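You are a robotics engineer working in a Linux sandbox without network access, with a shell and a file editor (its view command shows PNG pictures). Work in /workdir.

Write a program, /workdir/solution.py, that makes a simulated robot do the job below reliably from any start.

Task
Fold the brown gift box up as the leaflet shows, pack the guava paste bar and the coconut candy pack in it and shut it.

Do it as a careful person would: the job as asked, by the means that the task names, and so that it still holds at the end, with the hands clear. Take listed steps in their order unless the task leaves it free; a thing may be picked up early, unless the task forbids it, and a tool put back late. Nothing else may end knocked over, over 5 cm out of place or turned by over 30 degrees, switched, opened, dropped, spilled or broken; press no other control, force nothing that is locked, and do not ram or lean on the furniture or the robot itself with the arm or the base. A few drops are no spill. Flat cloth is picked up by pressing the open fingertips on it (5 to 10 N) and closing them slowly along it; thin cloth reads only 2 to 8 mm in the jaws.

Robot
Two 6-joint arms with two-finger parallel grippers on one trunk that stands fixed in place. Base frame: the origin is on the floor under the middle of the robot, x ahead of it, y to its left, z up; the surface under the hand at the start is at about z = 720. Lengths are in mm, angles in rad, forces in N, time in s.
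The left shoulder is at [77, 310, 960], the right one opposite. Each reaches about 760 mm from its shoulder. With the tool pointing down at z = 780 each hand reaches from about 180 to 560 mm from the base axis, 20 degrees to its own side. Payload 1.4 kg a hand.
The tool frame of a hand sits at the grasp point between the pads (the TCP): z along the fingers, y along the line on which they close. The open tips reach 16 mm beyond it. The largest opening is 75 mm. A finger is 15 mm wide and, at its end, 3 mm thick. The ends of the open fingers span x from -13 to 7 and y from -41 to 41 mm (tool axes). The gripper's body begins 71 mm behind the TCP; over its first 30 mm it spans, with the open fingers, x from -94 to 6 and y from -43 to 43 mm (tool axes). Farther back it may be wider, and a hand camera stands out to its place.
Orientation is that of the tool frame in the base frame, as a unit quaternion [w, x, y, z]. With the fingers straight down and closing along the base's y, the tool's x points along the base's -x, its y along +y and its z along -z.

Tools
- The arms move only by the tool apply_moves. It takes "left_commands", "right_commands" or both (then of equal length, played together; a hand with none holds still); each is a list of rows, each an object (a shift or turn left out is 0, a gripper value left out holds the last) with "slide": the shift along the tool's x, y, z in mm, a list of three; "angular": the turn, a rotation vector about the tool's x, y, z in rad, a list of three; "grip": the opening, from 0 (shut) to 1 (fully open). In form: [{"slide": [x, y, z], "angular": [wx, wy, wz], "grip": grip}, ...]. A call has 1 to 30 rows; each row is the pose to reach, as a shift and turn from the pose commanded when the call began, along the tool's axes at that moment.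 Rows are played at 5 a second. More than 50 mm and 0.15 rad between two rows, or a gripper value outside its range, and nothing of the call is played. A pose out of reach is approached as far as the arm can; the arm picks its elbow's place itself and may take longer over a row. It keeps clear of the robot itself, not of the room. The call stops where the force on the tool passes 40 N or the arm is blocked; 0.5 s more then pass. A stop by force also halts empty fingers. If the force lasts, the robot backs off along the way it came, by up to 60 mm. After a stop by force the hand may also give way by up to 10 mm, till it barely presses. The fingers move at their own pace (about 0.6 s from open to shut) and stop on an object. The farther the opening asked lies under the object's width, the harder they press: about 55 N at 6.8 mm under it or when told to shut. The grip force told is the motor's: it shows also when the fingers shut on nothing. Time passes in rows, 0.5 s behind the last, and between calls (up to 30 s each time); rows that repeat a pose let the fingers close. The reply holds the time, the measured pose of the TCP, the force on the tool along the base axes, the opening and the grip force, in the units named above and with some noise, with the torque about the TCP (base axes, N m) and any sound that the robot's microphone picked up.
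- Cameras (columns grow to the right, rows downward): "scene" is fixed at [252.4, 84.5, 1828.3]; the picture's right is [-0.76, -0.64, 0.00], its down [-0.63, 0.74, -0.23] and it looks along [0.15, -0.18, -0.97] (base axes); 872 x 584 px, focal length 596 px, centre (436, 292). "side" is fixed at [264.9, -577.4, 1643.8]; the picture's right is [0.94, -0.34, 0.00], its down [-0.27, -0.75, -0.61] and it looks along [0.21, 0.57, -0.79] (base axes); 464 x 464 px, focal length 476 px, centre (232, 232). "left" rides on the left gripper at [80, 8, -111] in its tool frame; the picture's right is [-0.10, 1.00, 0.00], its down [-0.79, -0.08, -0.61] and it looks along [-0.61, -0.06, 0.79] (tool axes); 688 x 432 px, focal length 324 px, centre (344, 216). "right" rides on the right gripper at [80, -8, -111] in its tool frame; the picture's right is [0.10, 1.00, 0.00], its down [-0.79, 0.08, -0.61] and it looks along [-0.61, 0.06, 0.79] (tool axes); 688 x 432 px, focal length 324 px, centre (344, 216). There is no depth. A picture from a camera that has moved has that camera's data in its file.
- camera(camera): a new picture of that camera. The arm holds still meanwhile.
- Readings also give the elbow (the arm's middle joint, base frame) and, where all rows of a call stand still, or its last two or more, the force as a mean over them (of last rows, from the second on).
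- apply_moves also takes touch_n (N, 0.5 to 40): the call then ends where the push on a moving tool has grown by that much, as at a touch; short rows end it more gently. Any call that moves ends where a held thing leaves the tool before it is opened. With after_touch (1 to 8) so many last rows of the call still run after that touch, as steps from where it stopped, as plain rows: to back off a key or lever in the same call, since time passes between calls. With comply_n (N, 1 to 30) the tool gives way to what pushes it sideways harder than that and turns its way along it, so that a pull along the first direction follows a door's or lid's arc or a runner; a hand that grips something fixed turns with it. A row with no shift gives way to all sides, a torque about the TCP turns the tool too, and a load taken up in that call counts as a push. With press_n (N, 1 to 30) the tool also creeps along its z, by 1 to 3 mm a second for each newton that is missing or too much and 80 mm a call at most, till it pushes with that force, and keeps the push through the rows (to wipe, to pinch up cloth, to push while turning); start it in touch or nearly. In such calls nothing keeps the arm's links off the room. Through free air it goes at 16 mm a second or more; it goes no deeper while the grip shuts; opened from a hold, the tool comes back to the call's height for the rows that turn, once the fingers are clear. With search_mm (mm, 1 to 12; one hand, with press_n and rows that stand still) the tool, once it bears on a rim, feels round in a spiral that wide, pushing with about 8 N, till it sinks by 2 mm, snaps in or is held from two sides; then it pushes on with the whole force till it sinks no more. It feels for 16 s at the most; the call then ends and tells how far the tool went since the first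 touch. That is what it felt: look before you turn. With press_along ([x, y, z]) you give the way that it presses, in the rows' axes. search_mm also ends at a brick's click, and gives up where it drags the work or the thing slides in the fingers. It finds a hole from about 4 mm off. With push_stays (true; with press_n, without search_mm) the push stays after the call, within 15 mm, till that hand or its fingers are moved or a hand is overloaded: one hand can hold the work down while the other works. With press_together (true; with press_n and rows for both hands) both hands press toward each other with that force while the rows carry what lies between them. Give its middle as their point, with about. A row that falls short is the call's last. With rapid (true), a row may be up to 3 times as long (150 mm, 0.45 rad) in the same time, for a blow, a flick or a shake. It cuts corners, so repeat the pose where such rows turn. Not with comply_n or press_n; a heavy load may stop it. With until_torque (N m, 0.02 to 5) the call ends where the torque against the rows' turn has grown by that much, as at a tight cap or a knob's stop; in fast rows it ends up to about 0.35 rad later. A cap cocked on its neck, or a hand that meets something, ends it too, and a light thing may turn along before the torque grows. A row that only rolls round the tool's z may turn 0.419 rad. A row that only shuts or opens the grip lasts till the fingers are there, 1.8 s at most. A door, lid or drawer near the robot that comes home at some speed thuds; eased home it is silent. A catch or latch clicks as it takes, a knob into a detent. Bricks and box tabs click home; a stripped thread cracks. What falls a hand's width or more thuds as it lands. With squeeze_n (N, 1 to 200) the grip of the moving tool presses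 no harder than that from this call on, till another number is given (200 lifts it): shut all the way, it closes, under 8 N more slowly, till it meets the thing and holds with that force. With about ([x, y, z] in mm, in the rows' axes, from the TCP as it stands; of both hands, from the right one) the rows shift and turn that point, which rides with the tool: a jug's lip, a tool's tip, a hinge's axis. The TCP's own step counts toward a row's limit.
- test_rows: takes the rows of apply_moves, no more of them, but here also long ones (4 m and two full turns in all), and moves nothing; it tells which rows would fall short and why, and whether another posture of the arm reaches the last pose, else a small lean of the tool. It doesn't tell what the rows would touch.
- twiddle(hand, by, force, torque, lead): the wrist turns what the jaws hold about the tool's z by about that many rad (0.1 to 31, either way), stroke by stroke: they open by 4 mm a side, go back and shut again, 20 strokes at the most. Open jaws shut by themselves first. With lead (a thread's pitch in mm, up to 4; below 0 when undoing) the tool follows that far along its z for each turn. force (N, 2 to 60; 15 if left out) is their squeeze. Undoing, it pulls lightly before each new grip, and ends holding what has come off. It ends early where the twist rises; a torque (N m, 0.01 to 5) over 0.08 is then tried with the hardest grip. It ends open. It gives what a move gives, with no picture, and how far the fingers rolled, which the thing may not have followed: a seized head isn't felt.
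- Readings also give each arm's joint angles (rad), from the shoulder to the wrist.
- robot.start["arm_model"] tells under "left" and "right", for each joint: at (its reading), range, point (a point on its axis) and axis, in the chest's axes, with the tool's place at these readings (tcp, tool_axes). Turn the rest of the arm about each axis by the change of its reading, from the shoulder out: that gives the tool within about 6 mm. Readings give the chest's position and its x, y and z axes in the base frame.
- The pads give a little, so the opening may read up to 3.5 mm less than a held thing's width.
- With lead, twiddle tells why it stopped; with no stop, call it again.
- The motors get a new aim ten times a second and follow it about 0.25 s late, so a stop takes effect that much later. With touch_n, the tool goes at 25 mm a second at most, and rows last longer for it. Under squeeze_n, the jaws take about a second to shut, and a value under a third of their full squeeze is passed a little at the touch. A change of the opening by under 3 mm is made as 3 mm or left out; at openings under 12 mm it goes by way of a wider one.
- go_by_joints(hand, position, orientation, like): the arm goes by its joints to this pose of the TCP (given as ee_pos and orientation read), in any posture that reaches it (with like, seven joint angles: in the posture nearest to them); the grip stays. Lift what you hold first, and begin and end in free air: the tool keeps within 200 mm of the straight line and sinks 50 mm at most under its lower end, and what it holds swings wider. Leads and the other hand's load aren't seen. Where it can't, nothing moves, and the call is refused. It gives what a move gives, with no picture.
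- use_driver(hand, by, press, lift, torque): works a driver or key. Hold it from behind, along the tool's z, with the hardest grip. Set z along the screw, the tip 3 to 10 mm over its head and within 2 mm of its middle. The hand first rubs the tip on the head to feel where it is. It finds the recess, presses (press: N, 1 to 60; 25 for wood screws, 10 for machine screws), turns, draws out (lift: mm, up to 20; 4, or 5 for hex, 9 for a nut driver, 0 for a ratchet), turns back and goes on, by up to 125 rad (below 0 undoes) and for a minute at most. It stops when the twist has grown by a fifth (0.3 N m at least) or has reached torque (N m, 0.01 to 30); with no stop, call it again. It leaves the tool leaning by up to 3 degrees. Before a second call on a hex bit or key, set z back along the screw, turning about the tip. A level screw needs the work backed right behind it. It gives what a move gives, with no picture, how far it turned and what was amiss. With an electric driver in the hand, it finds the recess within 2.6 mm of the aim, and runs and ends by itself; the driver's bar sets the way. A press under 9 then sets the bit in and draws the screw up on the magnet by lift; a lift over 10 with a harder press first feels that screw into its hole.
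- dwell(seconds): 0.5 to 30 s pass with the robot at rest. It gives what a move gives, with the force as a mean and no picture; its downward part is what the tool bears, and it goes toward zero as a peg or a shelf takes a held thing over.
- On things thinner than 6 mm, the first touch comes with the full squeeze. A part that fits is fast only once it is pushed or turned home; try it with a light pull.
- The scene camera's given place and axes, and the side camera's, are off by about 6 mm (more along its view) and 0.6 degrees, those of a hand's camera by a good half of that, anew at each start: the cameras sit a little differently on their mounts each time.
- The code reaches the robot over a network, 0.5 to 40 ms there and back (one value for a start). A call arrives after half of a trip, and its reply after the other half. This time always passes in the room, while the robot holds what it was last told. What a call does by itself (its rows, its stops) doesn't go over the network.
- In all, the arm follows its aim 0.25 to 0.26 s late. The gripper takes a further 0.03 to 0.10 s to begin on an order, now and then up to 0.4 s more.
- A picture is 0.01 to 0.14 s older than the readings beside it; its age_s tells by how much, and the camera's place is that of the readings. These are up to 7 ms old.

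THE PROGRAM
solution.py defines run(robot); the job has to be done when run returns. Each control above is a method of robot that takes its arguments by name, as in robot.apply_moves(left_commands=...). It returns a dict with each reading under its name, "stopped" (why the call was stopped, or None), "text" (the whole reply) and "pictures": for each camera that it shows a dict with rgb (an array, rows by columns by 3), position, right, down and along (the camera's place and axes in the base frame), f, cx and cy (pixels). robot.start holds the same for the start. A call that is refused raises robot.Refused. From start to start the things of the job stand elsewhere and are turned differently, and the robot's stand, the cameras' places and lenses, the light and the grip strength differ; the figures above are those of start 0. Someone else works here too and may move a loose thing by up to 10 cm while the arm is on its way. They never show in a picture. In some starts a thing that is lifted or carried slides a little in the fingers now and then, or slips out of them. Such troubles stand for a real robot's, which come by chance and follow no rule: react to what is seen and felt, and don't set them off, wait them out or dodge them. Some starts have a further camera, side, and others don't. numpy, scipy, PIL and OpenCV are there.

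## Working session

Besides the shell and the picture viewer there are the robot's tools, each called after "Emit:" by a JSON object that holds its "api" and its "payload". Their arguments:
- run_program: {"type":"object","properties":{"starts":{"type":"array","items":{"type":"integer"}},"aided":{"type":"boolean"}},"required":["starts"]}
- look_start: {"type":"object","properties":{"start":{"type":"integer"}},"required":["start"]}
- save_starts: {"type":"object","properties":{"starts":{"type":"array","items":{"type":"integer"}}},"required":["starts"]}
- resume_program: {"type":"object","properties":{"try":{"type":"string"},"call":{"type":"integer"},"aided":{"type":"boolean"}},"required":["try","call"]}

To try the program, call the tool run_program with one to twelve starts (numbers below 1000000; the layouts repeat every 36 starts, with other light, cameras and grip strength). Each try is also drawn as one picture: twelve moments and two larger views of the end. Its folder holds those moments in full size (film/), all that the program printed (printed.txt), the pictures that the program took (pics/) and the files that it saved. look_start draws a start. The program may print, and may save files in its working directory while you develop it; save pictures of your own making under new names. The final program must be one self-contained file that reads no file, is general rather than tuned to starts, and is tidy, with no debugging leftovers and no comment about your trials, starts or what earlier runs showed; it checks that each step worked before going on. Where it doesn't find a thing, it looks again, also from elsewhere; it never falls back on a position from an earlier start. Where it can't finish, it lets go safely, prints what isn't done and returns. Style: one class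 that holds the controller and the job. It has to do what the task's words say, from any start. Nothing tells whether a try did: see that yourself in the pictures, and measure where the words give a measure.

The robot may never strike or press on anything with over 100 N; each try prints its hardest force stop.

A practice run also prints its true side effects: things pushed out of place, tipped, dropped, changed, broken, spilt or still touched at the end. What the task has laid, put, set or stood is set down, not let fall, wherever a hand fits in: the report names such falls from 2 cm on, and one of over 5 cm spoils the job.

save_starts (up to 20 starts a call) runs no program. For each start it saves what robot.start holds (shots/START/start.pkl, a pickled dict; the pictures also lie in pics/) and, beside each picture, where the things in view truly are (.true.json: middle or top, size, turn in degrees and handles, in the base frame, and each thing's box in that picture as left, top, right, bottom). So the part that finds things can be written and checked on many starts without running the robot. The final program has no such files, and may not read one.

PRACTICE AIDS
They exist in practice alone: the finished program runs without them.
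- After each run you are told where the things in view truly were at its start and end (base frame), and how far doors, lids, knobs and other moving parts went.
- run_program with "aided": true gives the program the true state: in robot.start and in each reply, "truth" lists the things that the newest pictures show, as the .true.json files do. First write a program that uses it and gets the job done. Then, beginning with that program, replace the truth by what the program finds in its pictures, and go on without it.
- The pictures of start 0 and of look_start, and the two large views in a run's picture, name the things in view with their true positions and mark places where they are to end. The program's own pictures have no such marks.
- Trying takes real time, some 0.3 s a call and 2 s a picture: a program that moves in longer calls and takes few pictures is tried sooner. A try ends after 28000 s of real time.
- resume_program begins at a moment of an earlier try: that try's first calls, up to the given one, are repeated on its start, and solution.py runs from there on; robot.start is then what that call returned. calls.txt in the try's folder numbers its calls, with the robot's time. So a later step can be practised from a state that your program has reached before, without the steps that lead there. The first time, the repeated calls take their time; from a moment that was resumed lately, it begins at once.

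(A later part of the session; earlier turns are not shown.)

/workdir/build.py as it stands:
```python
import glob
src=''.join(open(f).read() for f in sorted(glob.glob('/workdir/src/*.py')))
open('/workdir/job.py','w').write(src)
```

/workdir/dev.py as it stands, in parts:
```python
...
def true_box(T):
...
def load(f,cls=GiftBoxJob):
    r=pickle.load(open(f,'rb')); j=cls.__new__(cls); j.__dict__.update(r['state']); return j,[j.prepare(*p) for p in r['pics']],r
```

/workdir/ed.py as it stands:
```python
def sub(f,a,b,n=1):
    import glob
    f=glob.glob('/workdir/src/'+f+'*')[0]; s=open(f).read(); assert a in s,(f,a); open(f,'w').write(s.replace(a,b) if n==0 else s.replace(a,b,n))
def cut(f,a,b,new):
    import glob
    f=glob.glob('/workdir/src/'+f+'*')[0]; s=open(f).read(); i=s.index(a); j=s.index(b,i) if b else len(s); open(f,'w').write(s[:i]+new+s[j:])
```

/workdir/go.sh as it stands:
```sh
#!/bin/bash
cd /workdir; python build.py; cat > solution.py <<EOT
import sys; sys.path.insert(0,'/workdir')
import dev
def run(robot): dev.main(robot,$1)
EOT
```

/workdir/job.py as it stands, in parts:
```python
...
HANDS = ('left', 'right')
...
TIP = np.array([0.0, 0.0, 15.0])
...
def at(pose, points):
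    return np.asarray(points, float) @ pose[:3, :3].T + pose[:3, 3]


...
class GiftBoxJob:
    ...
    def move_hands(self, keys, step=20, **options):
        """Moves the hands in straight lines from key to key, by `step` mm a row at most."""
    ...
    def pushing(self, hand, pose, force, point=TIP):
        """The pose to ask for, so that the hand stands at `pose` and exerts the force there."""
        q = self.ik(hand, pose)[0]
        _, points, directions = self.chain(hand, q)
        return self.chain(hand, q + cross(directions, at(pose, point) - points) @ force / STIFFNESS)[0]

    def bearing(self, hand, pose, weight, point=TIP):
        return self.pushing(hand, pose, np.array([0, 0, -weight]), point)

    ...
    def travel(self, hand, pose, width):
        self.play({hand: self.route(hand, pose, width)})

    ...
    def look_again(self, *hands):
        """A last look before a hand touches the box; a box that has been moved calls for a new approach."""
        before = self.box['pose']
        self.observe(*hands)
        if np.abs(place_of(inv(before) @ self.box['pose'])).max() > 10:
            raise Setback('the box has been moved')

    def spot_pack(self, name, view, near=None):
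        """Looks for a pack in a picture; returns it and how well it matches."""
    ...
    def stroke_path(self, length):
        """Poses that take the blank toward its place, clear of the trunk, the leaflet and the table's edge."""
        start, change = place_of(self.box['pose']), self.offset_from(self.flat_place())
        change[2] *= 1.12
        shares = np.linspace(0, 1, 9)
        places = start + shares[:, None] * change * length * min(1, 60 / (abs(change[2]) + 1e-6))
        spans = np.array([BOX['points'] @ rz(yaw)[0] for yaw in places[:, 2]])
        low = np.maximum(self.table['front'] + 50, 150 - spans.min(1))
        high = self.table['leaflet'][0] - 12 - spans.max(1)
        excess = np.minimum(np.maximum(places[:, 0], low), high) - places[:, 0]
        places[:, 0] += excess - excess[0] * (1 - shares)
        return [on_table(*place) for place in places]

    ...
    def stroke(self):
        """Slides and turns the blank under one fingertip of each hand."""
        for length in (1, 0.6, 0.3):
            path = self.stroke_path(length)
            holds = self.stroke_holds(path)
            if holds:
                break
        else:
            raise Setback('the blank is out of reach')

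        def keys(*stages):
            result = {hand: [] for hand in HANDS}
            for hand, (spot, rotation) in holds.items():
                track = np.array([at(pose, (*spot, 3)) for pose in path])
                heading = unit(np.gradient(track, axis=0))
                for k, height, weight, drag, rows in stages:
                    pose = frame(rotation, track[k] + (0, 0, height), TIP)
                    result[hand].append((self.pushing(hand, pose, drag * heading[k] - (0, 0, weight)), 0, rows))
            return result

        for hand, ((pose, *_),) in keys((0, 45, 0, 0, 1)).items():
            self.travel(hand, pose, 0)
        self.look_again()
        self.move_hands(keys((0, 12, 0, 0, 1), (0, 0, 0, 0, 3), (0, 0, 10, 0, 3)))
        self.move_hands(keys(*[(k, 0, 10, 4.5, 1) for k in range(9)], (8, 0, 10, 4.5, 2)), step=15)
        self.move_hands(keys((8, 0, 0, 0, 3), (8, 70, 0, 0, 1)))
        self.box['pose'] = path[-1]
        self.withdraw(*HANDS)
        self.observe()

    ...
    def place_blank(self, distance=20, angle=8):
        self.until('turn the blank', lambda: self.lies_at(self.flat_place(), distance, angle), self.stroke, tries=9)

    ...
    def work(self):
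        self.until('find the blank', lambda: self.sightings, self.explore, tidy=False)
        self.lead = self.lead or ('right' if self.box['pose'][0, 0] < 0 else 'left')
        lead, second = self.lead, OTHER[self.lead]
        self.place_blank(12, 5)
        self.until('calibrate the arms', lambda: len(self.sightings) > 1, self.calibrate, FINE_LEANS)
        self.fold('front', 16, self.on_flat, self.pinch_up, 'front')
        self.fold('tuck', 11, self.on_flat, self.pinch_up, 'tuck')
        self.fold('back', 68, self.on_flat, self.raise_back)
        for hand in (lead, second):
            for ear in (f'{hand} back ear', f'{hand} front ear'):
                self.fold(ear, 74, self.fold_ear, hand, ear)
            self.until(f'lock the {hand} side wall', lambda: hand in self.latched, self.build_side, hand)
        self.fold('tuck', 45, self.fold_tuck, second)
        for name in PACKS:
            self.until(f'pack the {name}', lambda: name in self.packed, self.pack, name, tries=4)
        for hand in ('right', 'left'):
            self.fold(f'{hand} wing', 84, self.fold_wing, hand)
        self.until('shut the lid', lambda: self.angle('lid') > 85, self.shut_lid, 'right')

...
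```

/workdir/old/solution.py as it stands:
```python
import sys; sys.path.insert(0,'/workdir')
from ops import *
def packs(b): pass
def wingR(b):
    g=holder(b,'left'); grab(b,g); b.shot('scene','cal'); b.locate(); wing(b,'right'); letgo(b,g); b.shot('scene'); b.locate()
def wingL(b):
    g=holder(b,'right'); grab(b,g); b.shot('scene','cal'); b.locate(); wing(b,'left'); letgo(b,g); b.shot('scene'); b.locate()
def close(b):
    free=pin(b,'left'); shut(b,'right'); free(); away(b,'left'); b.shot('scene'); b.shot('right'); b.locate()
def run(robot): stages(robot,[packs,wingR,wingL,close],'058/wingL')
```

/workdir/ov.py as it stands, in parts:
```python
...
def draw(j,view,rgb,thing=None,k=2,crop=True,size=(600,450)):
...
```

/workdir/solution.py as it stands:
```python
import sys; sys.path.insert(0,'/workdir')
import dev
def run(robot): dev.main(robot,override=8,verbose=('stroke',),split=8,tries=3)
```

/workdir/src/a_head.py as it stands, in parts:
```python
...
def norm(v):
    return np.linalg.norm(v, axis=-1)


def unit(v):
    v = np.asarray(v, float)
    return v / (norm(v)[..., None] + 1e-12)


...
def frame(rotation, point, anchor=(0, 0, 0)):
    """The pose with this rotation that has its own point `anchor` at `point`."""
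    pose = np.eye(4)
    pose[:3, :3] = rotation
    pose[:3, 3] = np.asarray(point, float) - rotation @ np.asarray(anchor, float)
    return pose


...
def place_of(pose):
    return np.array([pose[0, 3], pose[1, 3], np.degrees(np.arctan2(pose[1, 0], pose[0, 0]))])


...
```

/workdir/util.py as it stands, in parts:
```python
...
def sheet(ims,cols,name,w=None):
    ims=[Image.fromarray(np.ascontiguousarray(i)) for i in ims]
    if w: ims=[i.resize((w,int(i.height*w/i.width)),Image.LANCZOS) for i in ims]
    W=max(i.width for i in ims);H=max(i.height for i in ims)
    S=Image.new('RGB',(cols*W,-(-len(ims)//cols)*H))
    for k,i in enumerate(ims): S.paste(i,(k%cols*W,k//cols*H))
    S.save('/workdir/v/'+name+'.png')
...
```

Emit:
{"api": "resume_program", "payload": {"try": "063_start7", "call": 68, "aided": true}}

```text
start 7: the program crashed; ended at 93 s after 0 calls; force stops 0; side effects: none; picture: runs/067_start7/film.png
truly, at the start (base frame, mm): brown gift box middle [520.0, -36.0, 721.0], turned 102.0 degrees; guava paste bar middle [497.0, 243.0, 730.0], turned 7.0 degrees; brown gift box inside top [516.0, -37.0, 723.0], turned 102.0 degrees; coconut candy pack middle [537.0, -293.0, 729.0], turned 1.0 degrees; brown gift box left lid wing middle [379.0, -168.0, 721.0], turned to 0.0 degrees (shut 90.0, open 0.0); brown gift box left back ear middle [462.0, -158.0, 721.0], turned to 0.0 degrees (shut 90.0, open 0.0); brown gift box lid middle [359.0, -70.0, 721.0], turned to -0.0 degrees (shut 90.0, open 0.0); brown gift box back wall middle [438.0, -53.0, 721.0], turned to -0.0 degrees (shut 90.0, open 0.0); brown gift box tuck flap middle [283.0, -85.0, 721.0], turned to -0.0 degrees (shut 90.0, open 0.0); brown gift box left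 wall top middle [551.0, -188.0, 721.0], turned to -0.0 degrees (shut 90.0, open 0.0); brown gift box left outer wall middle [544.0, -154.0, 721.0], turned to -0.0 degrees (shut 90.0, open 0.0); brown gift box left inner wall middle [558.0, -221.0, 721.0], turned to -0.0 degrees (shut 90.0, open 0.0); brown gift box right lid wing middle [339.0, 28.0, 721.0], turned to 0.0 degrees (shut 90.0, open 0.0); brown gift box left front ear middle [621.0, -125.0, 721.0], turned to -0.0 degrees (shut 90.0, open 0.0); brown gift box right back ear middle [418.0, 52.0, 721.0], turned to 0.0 degrees (shut 90.0, open 0.0); brown gift box front wall middle [601.0, -20.0, 721.0], turned to 0.0 degrees (shut 90.0, open 0.0)
truly, at the end (base frame, mm): brown gift box middle [520.0, -37.0, 722.0], turned 102.0 degrees; guava paste bar middle [506.0, 406.0, 730.0], turned 0.0 degrees; brown gift box inside top [516.0, -38.0, 723.0], turned 102.0 degrees; coconut candy pack middle [520.0, -486.0, 729.0], turned 0.0 degrees; brown gift box left lid wing middle [379.0, -168.0, 722.0], turned to 0.0 degrees (shut 90.0, open 0.0); brown gift box left back ear middle [462.0, -159.0, 722.0], turned to 0.0 degrees (shut 90.0, open 0.0); brown gift box left inner wall middle [558.0, -222.0, 722.0], turned to 0.0 degrees (shut 90.0, open 0.0)
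truly, parts that move: brown gift box left lid wing turns from 90 (shut) to 0 (open) degrees: 0 at the start, 0 to 0 on the way, 0 at the end; brown gift box left back ear turns from 90 (shut) to 0 (open) degrees: 0 at the start, 0 to 0 on the way, 0 at the end; brown gift box lid turns from 90 (shut) to 0 (open) degrees: -0 at the start, -0 to -0 on the way, 0 at the end; brown gift box back wall turns from 90 (shut) to 0 (open) degrees: -0 at the start, -0 to -0 on the way, -0 at the end; brown gift box tuck flap turns from 90 (shut) to 0 (open) degrees: -0 at the start, -0 to -0 on the way, -0 at the end; brown gift box left wall top turns from 90 (shut) to 0 (open) degrees: -0 at the start, -0 to -0 on the way, -0 at the end; brown gift box left outer wall turns from 90 (shut) to 0 (open) degrees: -0 at the start, -0 to -0 on the way, 0 at the end; brown gift box left inner wall turns from 90 (shut) to 0 (open) degrees: -0 at the start, -0 to -0 on the way, 0 at the end
Traceback (most recent call last):
  File "solution.py", line 3, in run
    def run(robot): dev.main(robot,override=8,verbose=('stroke',),split=8,tries=3)
                    ~~~~~~~~^^^^^^^^^^^^^^^^^^^^^^^^^^^^^^^^^^^^^^^^^^^^^^^^^^^^^^
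  File "/workdir/dev.py", line 142, in main
    j=cls(robot,**o)
  File "/workdir/dev.py", line 51, in __init__
    s.robot=Proxy(robot,ck['start'],int(os.path.basename(f)[2:-4]),ck['T']); s.__dict__.update(ck['state']); s.skip=ck['index']
                        ~~^^^^^^^^^
TypeError: 'NoneType' object is not subscriptable
```

```bash
cd /workdir && cut -c1-220 runs/067_start7/log.txt
```

```text
/workdir/runs/062_start7/rec/ck0.pkl
```

```bash
cd /workdir && ./go.sh "override=8,verbose=('stroke',),split=8,tries=5"
```

```text
(no output)
```

Emit:
{"api": "resume_program", "payload": {"try": "063_start7", "call": 36, "aided": true}}

```text
start 7: the program ran to its end; ended at 169 s after 66 calls; force stops 0; side effects: none; picture: runs/068_start7/film.png
truly, at the start (base frame, mm): brown gift box middle [520.0, -36.0, 721.0], turned 102.0 degrees; guava paste bar middle [497.0, 243.0, 730.0], turned 7.0 degrees; brown gift box inside top [516.0, -37.0, 723.0], turned 102.0 degrees; coconut candy pack middle [537.0, -293.0, 729.0], turned 1.0 degrees; brown gift box left lid wing middle [379.0, -168.0, 721.0], turned to 0.0 degrees (shut 90.0, open 0.0); brown gift box left back ear middle [462.0, -158.0, 721.0], turned to 0.0 degrees (shut 90.0, open 0.0); brown gift box lid middle [359.0, -70.0, 721.0], turned to -0.0 degrees (shut 90.0, open 0.0); brown gift box back wall middle [438.0, -53.0, 721.0], turned to -0.0 degrees (shut 90.0, open 0.0); brown gift box tuck flap middle [283.0, -85.0, 721.0], turned to -0.0 degrees (shut 90.0, open 0.0); brown gift box left wall top middle [551.0, -188.0, 721.0], turned to -0.0 degrees (shut 90.0, open 0.0); brown gift box left outer wall middle [544.0, -154.0, 721.0], turned to -0.0 degrees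 (shut 90.0, open 0.0); brown gift box left inner wall middle [558.0, -221.0, 721.0], turned to -0.0 degrees (shut 90.0, open 0.0); brown gift box right lid wing middle [339.0, 28.0, 721.0], turned to 0.0 degrees (shut 90.0, open 0.0); brown gift box left front ear middle [621.0, -125.0, 721.0], turned to -0.0 degrees (shut 90.0, open 0.0); brown gift box right back ear middle [418.0, 52.0, 721.0], turned to 0.0 degrees (shut 90.0, open 0.0); brown gift box front wall middle [601.0, -20.0, 721.0], turned to 0.0 degrees (shut 90.0, open 0.0)
truly, at the end (base frame, mm): brown gift box middle [417.0, 23.0, 721.0], turned 168.0 degrees; guava paste bar middle [501.0, 406.0, 730.0], turned -1.0 degrees; brown gift box inside top [416.0, 19.0, 723.0], turned 168.0 degrees; coconut candy pack middle [521.0, -485.0, 729.0], turned -1.0 degrees; brown gift box tuck flap middle [365.0, -214.0, 722.0], turned to 0.0 degrees (shut 90.0, open 0.0); brown gift box lid middle [381.0, -138.0, 722.0], turned to -0.0 degrees (shut 90.0, open 0.0); brown gift box left lid wing middle [479.0, -159.0, 722.0], turned to -0.1 degrees (shut 90.0, open 0.0); brown gift box right front ear middle [329.0, 125.0, 722.0], turned to 0.0 degrees (shut 90.0, open 0.0); brown gift box front wall middle [434.0, 104.0, 721.0], turned to -0.0 degrees (shut 90.0, open 0.0); brown gift box right lid wing middle [284.0, -116.0, 722.0], turned to 0.0 degrees (shut 90.0, open 0.0); brown gift box back wall middle [399.0, -58.0, 722.0], turned to 0.1 degrees (shut 90.0, open 0.0); brown gift box left back ear middle [504.0, -80.0, 722.0], turned to 0.0 degrees (shut 90.0, open 0.0); brown gift box right outer wall middle [299.0, 48.0, 722.0], turned to 0.0 degrees (shut 90.0, open 0.0); brown gift box left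 front ear middle [539.0, 79.0, 722.0], turned to 0.0 degrees (shut 90.0, open 0.0); brown gift box right wall top middle [265.0, 56.0, 722.0], turned to -0.0 degrees (shut 90.0, open 0.0); brown gift box right back ear middle [294.0, -34.0, 722.0], turned to 0.1 degrees (shut 90.0, open 0.0)
truly, parts that move: brown gift box left lid wing turns from 90 (shut) to 0 (open) degrees: 0 at the start, -0.2 to 0 on the way, -0.1 at the end; brown gift box left back ear turns from 90 (shut) to 0 (open) degrees: 0 at the start, 0 to 0 on the way, 0 at the end; brown gift box lid turns from 90 (shut) to 0 (open) degrees: -0 at the start, -0 to -0 on the way, -0 at the end; brown gift box back wall turns from 90 (shut) to 0 (open) degrees: -0 at the start, -0 to 0.1 on the way, 0.1 at the end; brown gift box tuck flap turns from 90 (shut) to 0 (open) degrees: -0 at the start, -0 to -0 on the way, 0 at the end; brown gift box left wall top turns from 90 (shut) to 0 (open) degrees: -0 at the start, -0 to -0 on the way, -0 at the end; brown gift box left outer wall turns from 90 (shut) to 0 (open) degrees: -0 at the start, -0 to -0 on the way, 0 at the end; brown gift box left inner wall turns from 90 (shut) to 0 (open) degrees: -0 at the start, -0 to -0 on the way, -0 at the end
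Trying again to turn the blank: a move was stopped: stopped in row 8 (left hand): the arm was blocked (hand on something outside); the commanded pose is now the measured one.
Trying again to turn the blank: a move was stopped: stopped in row 8 (left hand): the arm was blocked (hand on something outside); the commanded pose is now the measured one.
```

```bash
cd /workdir && cut -c1-220 runs/068_start7/log.txt | tail -n +8
```

```text
 68   93   obs place_blank/park [514.2 -34.9 101.9]  err[-5.8  2.1 -0.1] 
 68   93 ## turn the blank cpu 3
 71  101   obs place_blank/stroke/look_again [514.4 -34.9 101.8]  err[-5.3  1.8  0.2] 
 72  104     . stroke  l[  1.2 -83.2   1.9] lag[ 24.4  25.5 -38.3] w0.0 r[-103.3  165.6    2.7] lag[ -6.6  10.2 -12. ] w0.0 box[519.8 -36.8 101.6] t0 
 73  105     . stroke  l[  1.7 -82.6  -0.2] lag[ 40.8  42.9 -62.3] w0.0 r[-103.6  165.6    2.3] lag[-11.4  16.5 -19.7] w0.0 box[519.8 -36.8 101.6] t0 
 74  108    !! ['stopped in row 8 (left hand): the arm was blocked (hand on something outside); the commanded pose is now the measured one']
 74  108    SETBACK a move was stopped: stopped in row 8 (left hand): the arm was blocked (hand on something outside); the commanded pose is now the measured one in ['stroke', 'move_hands', 'play', 'play']
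 80  114   obs place_blank/back_off [496.5 -28.3 114.4] l[-1.  -1.4 -1.4] r[ 0.8 -0.4 -1.5] err[-5.5  2.   0.4] 
 80  114 ## turn the blank cpu 13
 83  128   obs place_blank/stroke/look_again [497.3 -28.5 114.2]  err[-4.7  1.7  0.1] 
 84  130     . stroke  l[  6.2 -79.8   1.3] lag[ 24.8  16.6 -34. ] w0.0 r[-109.1  163.5    1.7] lag[  2.   13.3 -11.3] w0.0 box[503.  -30.5 114.2] t0 
 85  132     . stroke  l[  6.7 -79.2  -0.9] lag[ 44.2  30.1 -55.4] w0.0 r[-108.1  163.4    1.2] lag[ -2.3  20.2 -19.2] w0.0 box[503.  -30.5 114.2] t0 
 86  134    !! ['stopped in row 8 (left hand): the arm was blocked (hand on something outside); the commanded pose is now the measured one']
 86  134    SETBACK a move was stopped: stopped in row 8 (left hand): the arm was blocked (hand on something outside); the commanded pose is now the measured one in ['stroke', 'move_hands', 'play', 'play']
 92  141   obs place_blank/back_off [479.2 -21.2 126. ] l[-1.1 -1.4 -1.8] r[ 0.1 -0.4 -1.8] err[-5.4  1.8  0.4] 
 92  141 ## turn the blank cpu 23
 95  155   obs place_blank/stroke/look_again [479.6 -21.3 125.9]  err[-5.1  1.7  0.4] 
 96  157     . stroke  l[ 13.7 -79.3  -1.6] lag[ 21.9   8.1 -39.6] w0.0 r[-112.1  164.9    1. ] lag[  6.3  19.9 -20.4] w0.0 box[484.8 -23.  125.6] t0 
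 97  160     . stroke  l[ 59.5 -53.9  -0.2] lag[ 63.   26.2 -39.8] w0.0 r[-129.2  145.5    0.9] lag[-21.4 -16.7 -16.4] w0.0 box[467.2 -13.5 136.6] t0 
 98  162     . stroke  l[138.6  -1.    2. ] lag[ 54.3  28.6 -28.8] w0.0 r[-134.8   80.4    1.2] lag[  4.3  -7.  -22.4] w0.0 box[432.8  11.8 159. ] t0 
 99  163     . stroke  l[165.6  23.9   2.3] lag[ 50.2  26.5 -25.1] w0.0 r[-124.8   52.7    1.2] lag[ 10.7  -2.4 -25.2] w0.0 box[416.8  22.8 167.6] t0 
100  165     . stroke  l[159.8  19.4  69.3] lag[-9.3 -3.7  3.6] w0.0 r[-122.    53.9   63.5] lag[ 3.9 -1.3  9.4] w0.0 box[416.8  22.8 167.6] t0 
102  168   obs place_blank/stroke [410.9  24.1 168. ]  err[-5.7  1.4  0.4] 
102  168 ## turn the blank cpu 24
102  168 END cpu 24
```

```bash
cd /workdir && python - <<'E'
from ed import *
cut('e',"        def keys(*stages):","        self.box['pose'] = path[-1]","""        tracks = {hand: np.array([at(pose, (*spot, 3)) for pose in path]) for hand, (spot, _) in holds.items()}

        def keys(*stages):
            result = {hand: [] for hand in HANDS}
            for (hand, track), (k, height, press, drag, rows) in itertools.product(tracks.items(), stages):
                pose = frame(holds[hand][1], track[k] + (0, 0, height), TIP)
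                weight = min(10, 50 / norm((self.bearing(hand, pose, 1) - pose)[:3, 3]))
                force = weight * (drag * unit(np.gradient(track, axis=0))[k] - (0, 0, press))
                result[hand].append((self.pushing(hand, pose, force), 0, rows))
            return result

        for hand, ((pose, *_),) in keys((0, 45, 0, 0, 1)).items():
            self.travel(hand, pose, 0)
        self.look_again()
        self.move_hands(keys((0, 12, 0, 0, 1), (0, 0, 0, 0, 3), (0, 0, 1, 0, 3)))
        goals = {hand: at(self.pose[hand], TIP) + track[-1] - track[0] for hand, track in tracks.items()}
        self.move_hands(keys(*[(k, 0, 1, 0.5, 1) for k in range(9)]), step=15)
        for _ in range(2):
            for hand, track in tracks.items():
                track += np.clip(goals[hand] - at(self.pose[hand], TIP), -15, 15) * (1, 1, 0)
            self.move_hands(keys((8, 0, 1, 0.5, 3)))
        for hand, track in tracks.items():
            track[-1, :2] = at(self.pose[hand], TIP)[:2]
        self.move_hands(keys((8, 0, 0, 0, 3), (8, 70, 0, 0, 1)))
""")
sub('e',"change[2] *= 1.12","change[2] *= 1.1")
sub('h',"self.place_blank(12, 5)","self.place_blank(14, 6)")
E
python build.py; cut -c1-220 runs/063_start18/log.txt | tail -n +9
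```

```text
 36   46     right [ 0.1 -0.2 -0.4 -1.1  0.8  0.2] [-1.3  0.8 -0.9] [-0.1 -0.7  0. ] [ 0.1  0.1 -0.1] [-0.1 -0.1 -0. ]
 36   46     box err [-0.1  0.6  0.2] scene [-0.8 -0.9  3.7] [ 0.1 -0.1 -0.1]
 36   46    table {'front': 312.0, 'sides': [-716.0, 476.0], 'leaflet': [792.0, -360.0, 304.0]}
 36   46 ck 36
 36   46   ## move the guava paste bar aside cpu 6
 38   51    pack guava left 0.73 [640.1 125.7  64.1] err[-0.9  1.7  0.1]
 44   69    SETBACK the guava paste bar is not in the fingers in ['park', 'pick', 'carry_pack', 'check_hold']
 49   74   obs place_blank/back_off [ 538.2 -194.2   50.2] l[-0.8  1.9 -1.2] r[-0.2 -0.7  0. ] err[-0.3 -0.   0. ] 
 49   74   ## move the guava paste bar aside cpu 15
 51   88    pack guava left 0.70 [650.4  99.5  62.4] err[-16.6  -7.5   0.4]
 57  101    SETBACK the guava paste bar is not in the fingers in ['park', 'pick', 'carry_pack', 'check_hold']
 62  107   obs place_blank/back_off [ 538.2 -194.2   50.2] l[-0.7  1.9 -1.2] r[-0.2 -0.5 -0. ] err[-0.3 -0.   0. ] 
 62  107   ## move the guava paste bar aside cpu 27
 62  107    SETBACK the guava paste bar is out of reach in ['park', 'pick']
 65  107   obs place_blank/back_off [ 538.2 -194.2   50.2] l[-0.5  1.9 -1.1] r[-0.1 -0.6 -0. ] err[-0.3 -0.   0. ] 
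 65  107   ## move the guava paste bar aside cpu 39
 65  107    SETBACK the guava paste bar is out of reach in ['park', 'pick']
 68  107   obs place_blank/back_off [ 538.2 -194.2   50.2] l[-0.5  2.  -1.1] r[-0.  -0.6  0. ] err[-0.3 -0.   0. ] 
 71  107   obs let_go/back_off [ 538.2 -194.2   50.2] l[-0.6  2.  -1.1] r[-0.  -0.6  0. ] err[-0.3 -0.1  0. ] 
 71  107 END cpu 58
```

View /workdir/runs/063_start18/film.png

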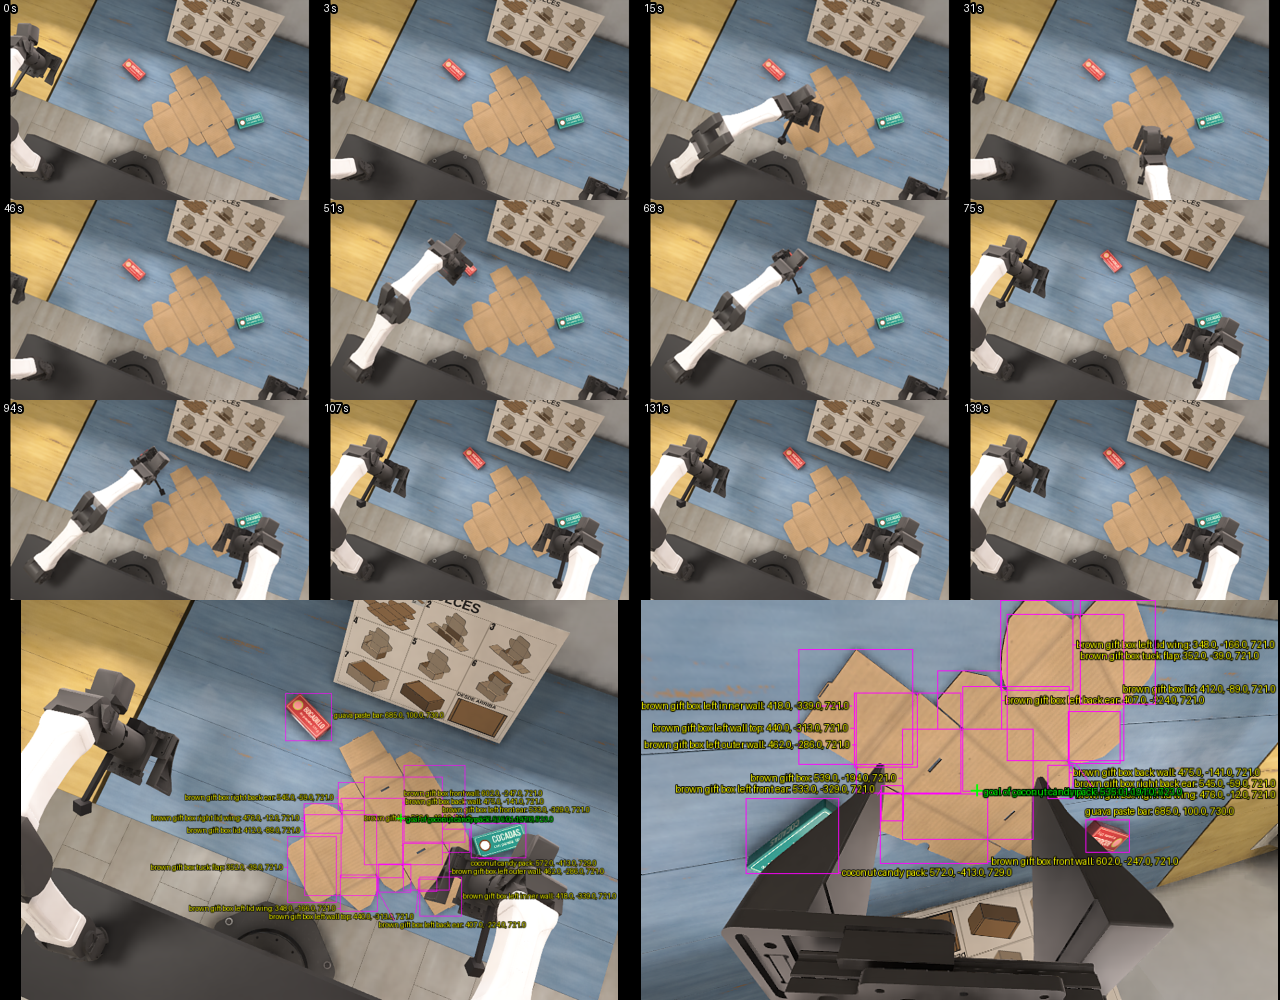

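```bash
cd /workdir && cat util.py | head -40; cat ov.py; ls runs/06[2-8]*/rec/pack*
```

```text
import json,glob,pickle,numpy as np,cv2
from PIL import Image
def start(s): return pickle.load(open(f'/workdir/shots/{s}/start.pkl','rb'))
def truth(s):
    things={}
    for f in glob.glob(f'/workdir/shots/{s}/pics/*.true.json'):
        for t in json.load(open(f))['things']: things.setdefault(t['name'],t)
    return things
def proj(p,P):
    d=np.asarray(P,float)-p['position']
    z=d@p['along']
    return np.stack([p['cx']+p['f']*(d@p['right'])/z,p['cy']+p['f']*(d@p['down'])/z],-1)
def rect(p,c,yaw,z,xr,yr,k):
    xs=np.arange(xr[0],xr[1],1/k); ys=np.arange(yr[1],yr[0],-1/k)
    X,Y=np.meshgrid(xs,ys); a=np.radians(yaw)
    P=np.stack([c[0]+X*np.cos(a)-Y*np.sin(a),c[1]+X*np.sin(a)+Y*np.cos(a),0*X+z],-1)
    uv=proj(p,P).astype(np.float32)
    return cv2.remap(p['rgb'],uv[...,0]-.5,uv[...,1]-.5,cv2.INTER_CUBIC)
def sheet(ims,cols,name,w=None):
    ims=[Image.fromarray(np.ascontiguousarray(i)) for i in ims]
    if w: ims=[i.resize((w,int(i.height*w/i.width)),Image.LANCZOS) for i in ims]
    W=max(i.width for i in ims);H=max(i.height for i in ims)
    S=Image.new('RGB',(cols*W,-(-len(ims)//cols)*H))
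    for k,i in enumerate(ims): S.paste(i,(k%cols*W,k//cols*H))
    S.save('/workdir/v/'+name+'.png')
def data(n): return pickle.load(open(glob.glob(f'/workdir/runs/{n:03d}_*/data.pkl')[0],'rb'))
from dev import *
import util
def draw(j,view,rgb,thing=None,k=2,crop=True,size=(600,450)):
    thing=thing or j.box; e=j.edges(view,thing)
    P=j.frames(thing); allp=project(view,np.vstack([at(p,np.c_[o[3],np.zeros(len(o[3]))]) for p,o in zip(P,thing['shape']['panels'].values())]))
    lo=np.clip(allp.min(0)-25,0,None); hi=np.minimum(allp.max(0)+25,rgb.shape[1::-1])
    if (hi-lo<40).any() or not crop: lo=np.zeros(2); hi=np.array(rgb.shape[1::-1])
    k=min(size[0]/(hi-lo)[0],size[1]/(hi-lo)[1])
    im=cv2.warpAffine(rgb,np.array([[k,0,-k*lo[0]],[0,k,-k*lo[1]]]),size,flags=cv2.INTER_CUBIC)
    im=np.clip(im*1.35,0,255).astype(np.uint8)
    for p,f in zip(e['pixels'],e['free']): cv2.circle(im,tuple(np.round((p-lo)*k*8).astype(int)),9,(255,255,0) if f else (255,0,255),-1,cv2.LINE_AA,3)
    return im
def refit(f,setter=None,args=None):
    j,v,r=load(f); keep={}
    if setter: setter(j,r)
    fit=j.fit
    def spy(views,*a,**k):
        out=fit(views,*a,**k); keep['c']=out[1]; return out
    j.fit=spy; j.fit_box(v,*(args or r['args']))
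    v=[{**a,'pose':c[0]} for a,c in zip(v,keep['c'])]
    return j,v,r
if __name__=='__main__':
    ims=[]
    for a in sys.argv[1:]:
        n,c=a.split(':'); j,v,r=refit(glob.glob('runs/%03d_*/rec/obs%03d.pkl'%(int(n),int(c)))[0])
        print(a,{short(k):round(x) for k,x in j.box['angles'].items() if abs(x)>2})
        ims+=[draw(j,w,p[1]['rgb']) for w,p in zip(v,r['pics'])]
    util.sheet(ims,3,'ov')
runs/063_start0/rec/pack038.pkl
runs/063_start15/rec/pack038.pkl
runs/063_start15/rec/pack348.pkl
runs/063_start15/rec/pack361.pkl
runs/063_start15/rec/pack383.pkl
runs/063_start18/rec/pack038.pkl
runs/063_start18/rec/pack051.pkl
runs/063_start24/rec/pack038.pkl
runs/063_start24/rec/pack054.pkl
runs/063_start26/rec/pack038.pkl
runs/063_start26/rec/pack054.pkl
runs/063_start7/rec/pack038.pkl
runs/063_start7/rec/pack054.pkl
runs/068_start7/rec/pack038.pkl
runs/068_start7/rec/pack054.pkl
```

```bash
cd /workdir && cat > pk.py <<'E'
from ov import *
ims=[]
for f in sorted(sum([glob.glob(a) for a in sys.argv[1:]],[])):
    j,v,r=load(f); p,score=j.spot_pack(r['name'],v[0],*r['args']); t=r['T'][r['name']]
    B,_=true_box(r['T']); g=place_of(j.box['pose'])-place_of(B)
    e=place_of(p['pose'])-(*t['centre'][:2],t['yaw']); e[2]=(e[2]+90)%180-90
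    prev=j.things.get(r['name'])
    print(f[5:],'%.2f'%score,'err-gauge',e[:2]-g[:2],e[2].round(1),'scene',prev and place_of(prev['pose'])[:2]-t['centre'][:2]-g[:2])
    ims.append(draw(j,v[0],r['pics'][0][1]['rgb'],p,crop=False,size=(430,270)))
util.sheet(ims,3,'ov')
E
python pk.py 'runs/063*/rec/pack*'
```

```text
063_start0/rec/pack038.pkl 0.64 err-gauge [ 1.3 -0.8] 0.3 scene [ 9.2 -0.4]
063_start15/rec/pack038.pkl 0.63 err-gauge [-0.2  3.7] -0.2 scene [14.6  5.7]
063_start15/rec/pack348.pkl 0.46 err-gauge [ 9.6 14.6] 3.3 scene [42.2 55.2]
063_start15/rec/pack361.pkl 0.70 err-gauge [5.  0.9] 0.2 scene [ 4.4 -1.4]
063_start15/rec/pack383.pkl 0.63 err-gauge [-2.5  2.4] -1.0 scene [-3.9  4. ]
063_start18/rec/pack038.pkl 0.73 err-gauge [-0.4  2. ] 0.1 scene [-43.5  36.8]
063_start18/rec/pack051.pkl 0.70 err-gauge [-16.2  -7.3] 0.4 scene [-1.  -1.7]
063_start24/rec/pack038.pkl 0.71 err-gauge [ 5.5 -2.2] -0.0 scene [-1.7  0.2]
063_start24/rec/pack054.pkl 0.69 err-gauge [-8.5  3.7] 0.5 scene [-0.  -0.6]
063_start26/rec/pack038.pkl 0.68 err-gauge [-4.9  1.9] 0.5 scene [ 0.9 -2.3]
063_start26/rec/pack054.pkl 0.54 err-gauge [ 5.5 -0. ] 0.1 scene [-5.3 -5.5]
063_start7/rec/pack038.pkl 0.53 err-gauge [-8.2  1.2] -0.1 scene [22.1 -4.4]
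063_start7/rec/pack054.pkl 0.54 err-gauge [-4.5 -1.2] 0.3 scene [22.4 -3.8]
```

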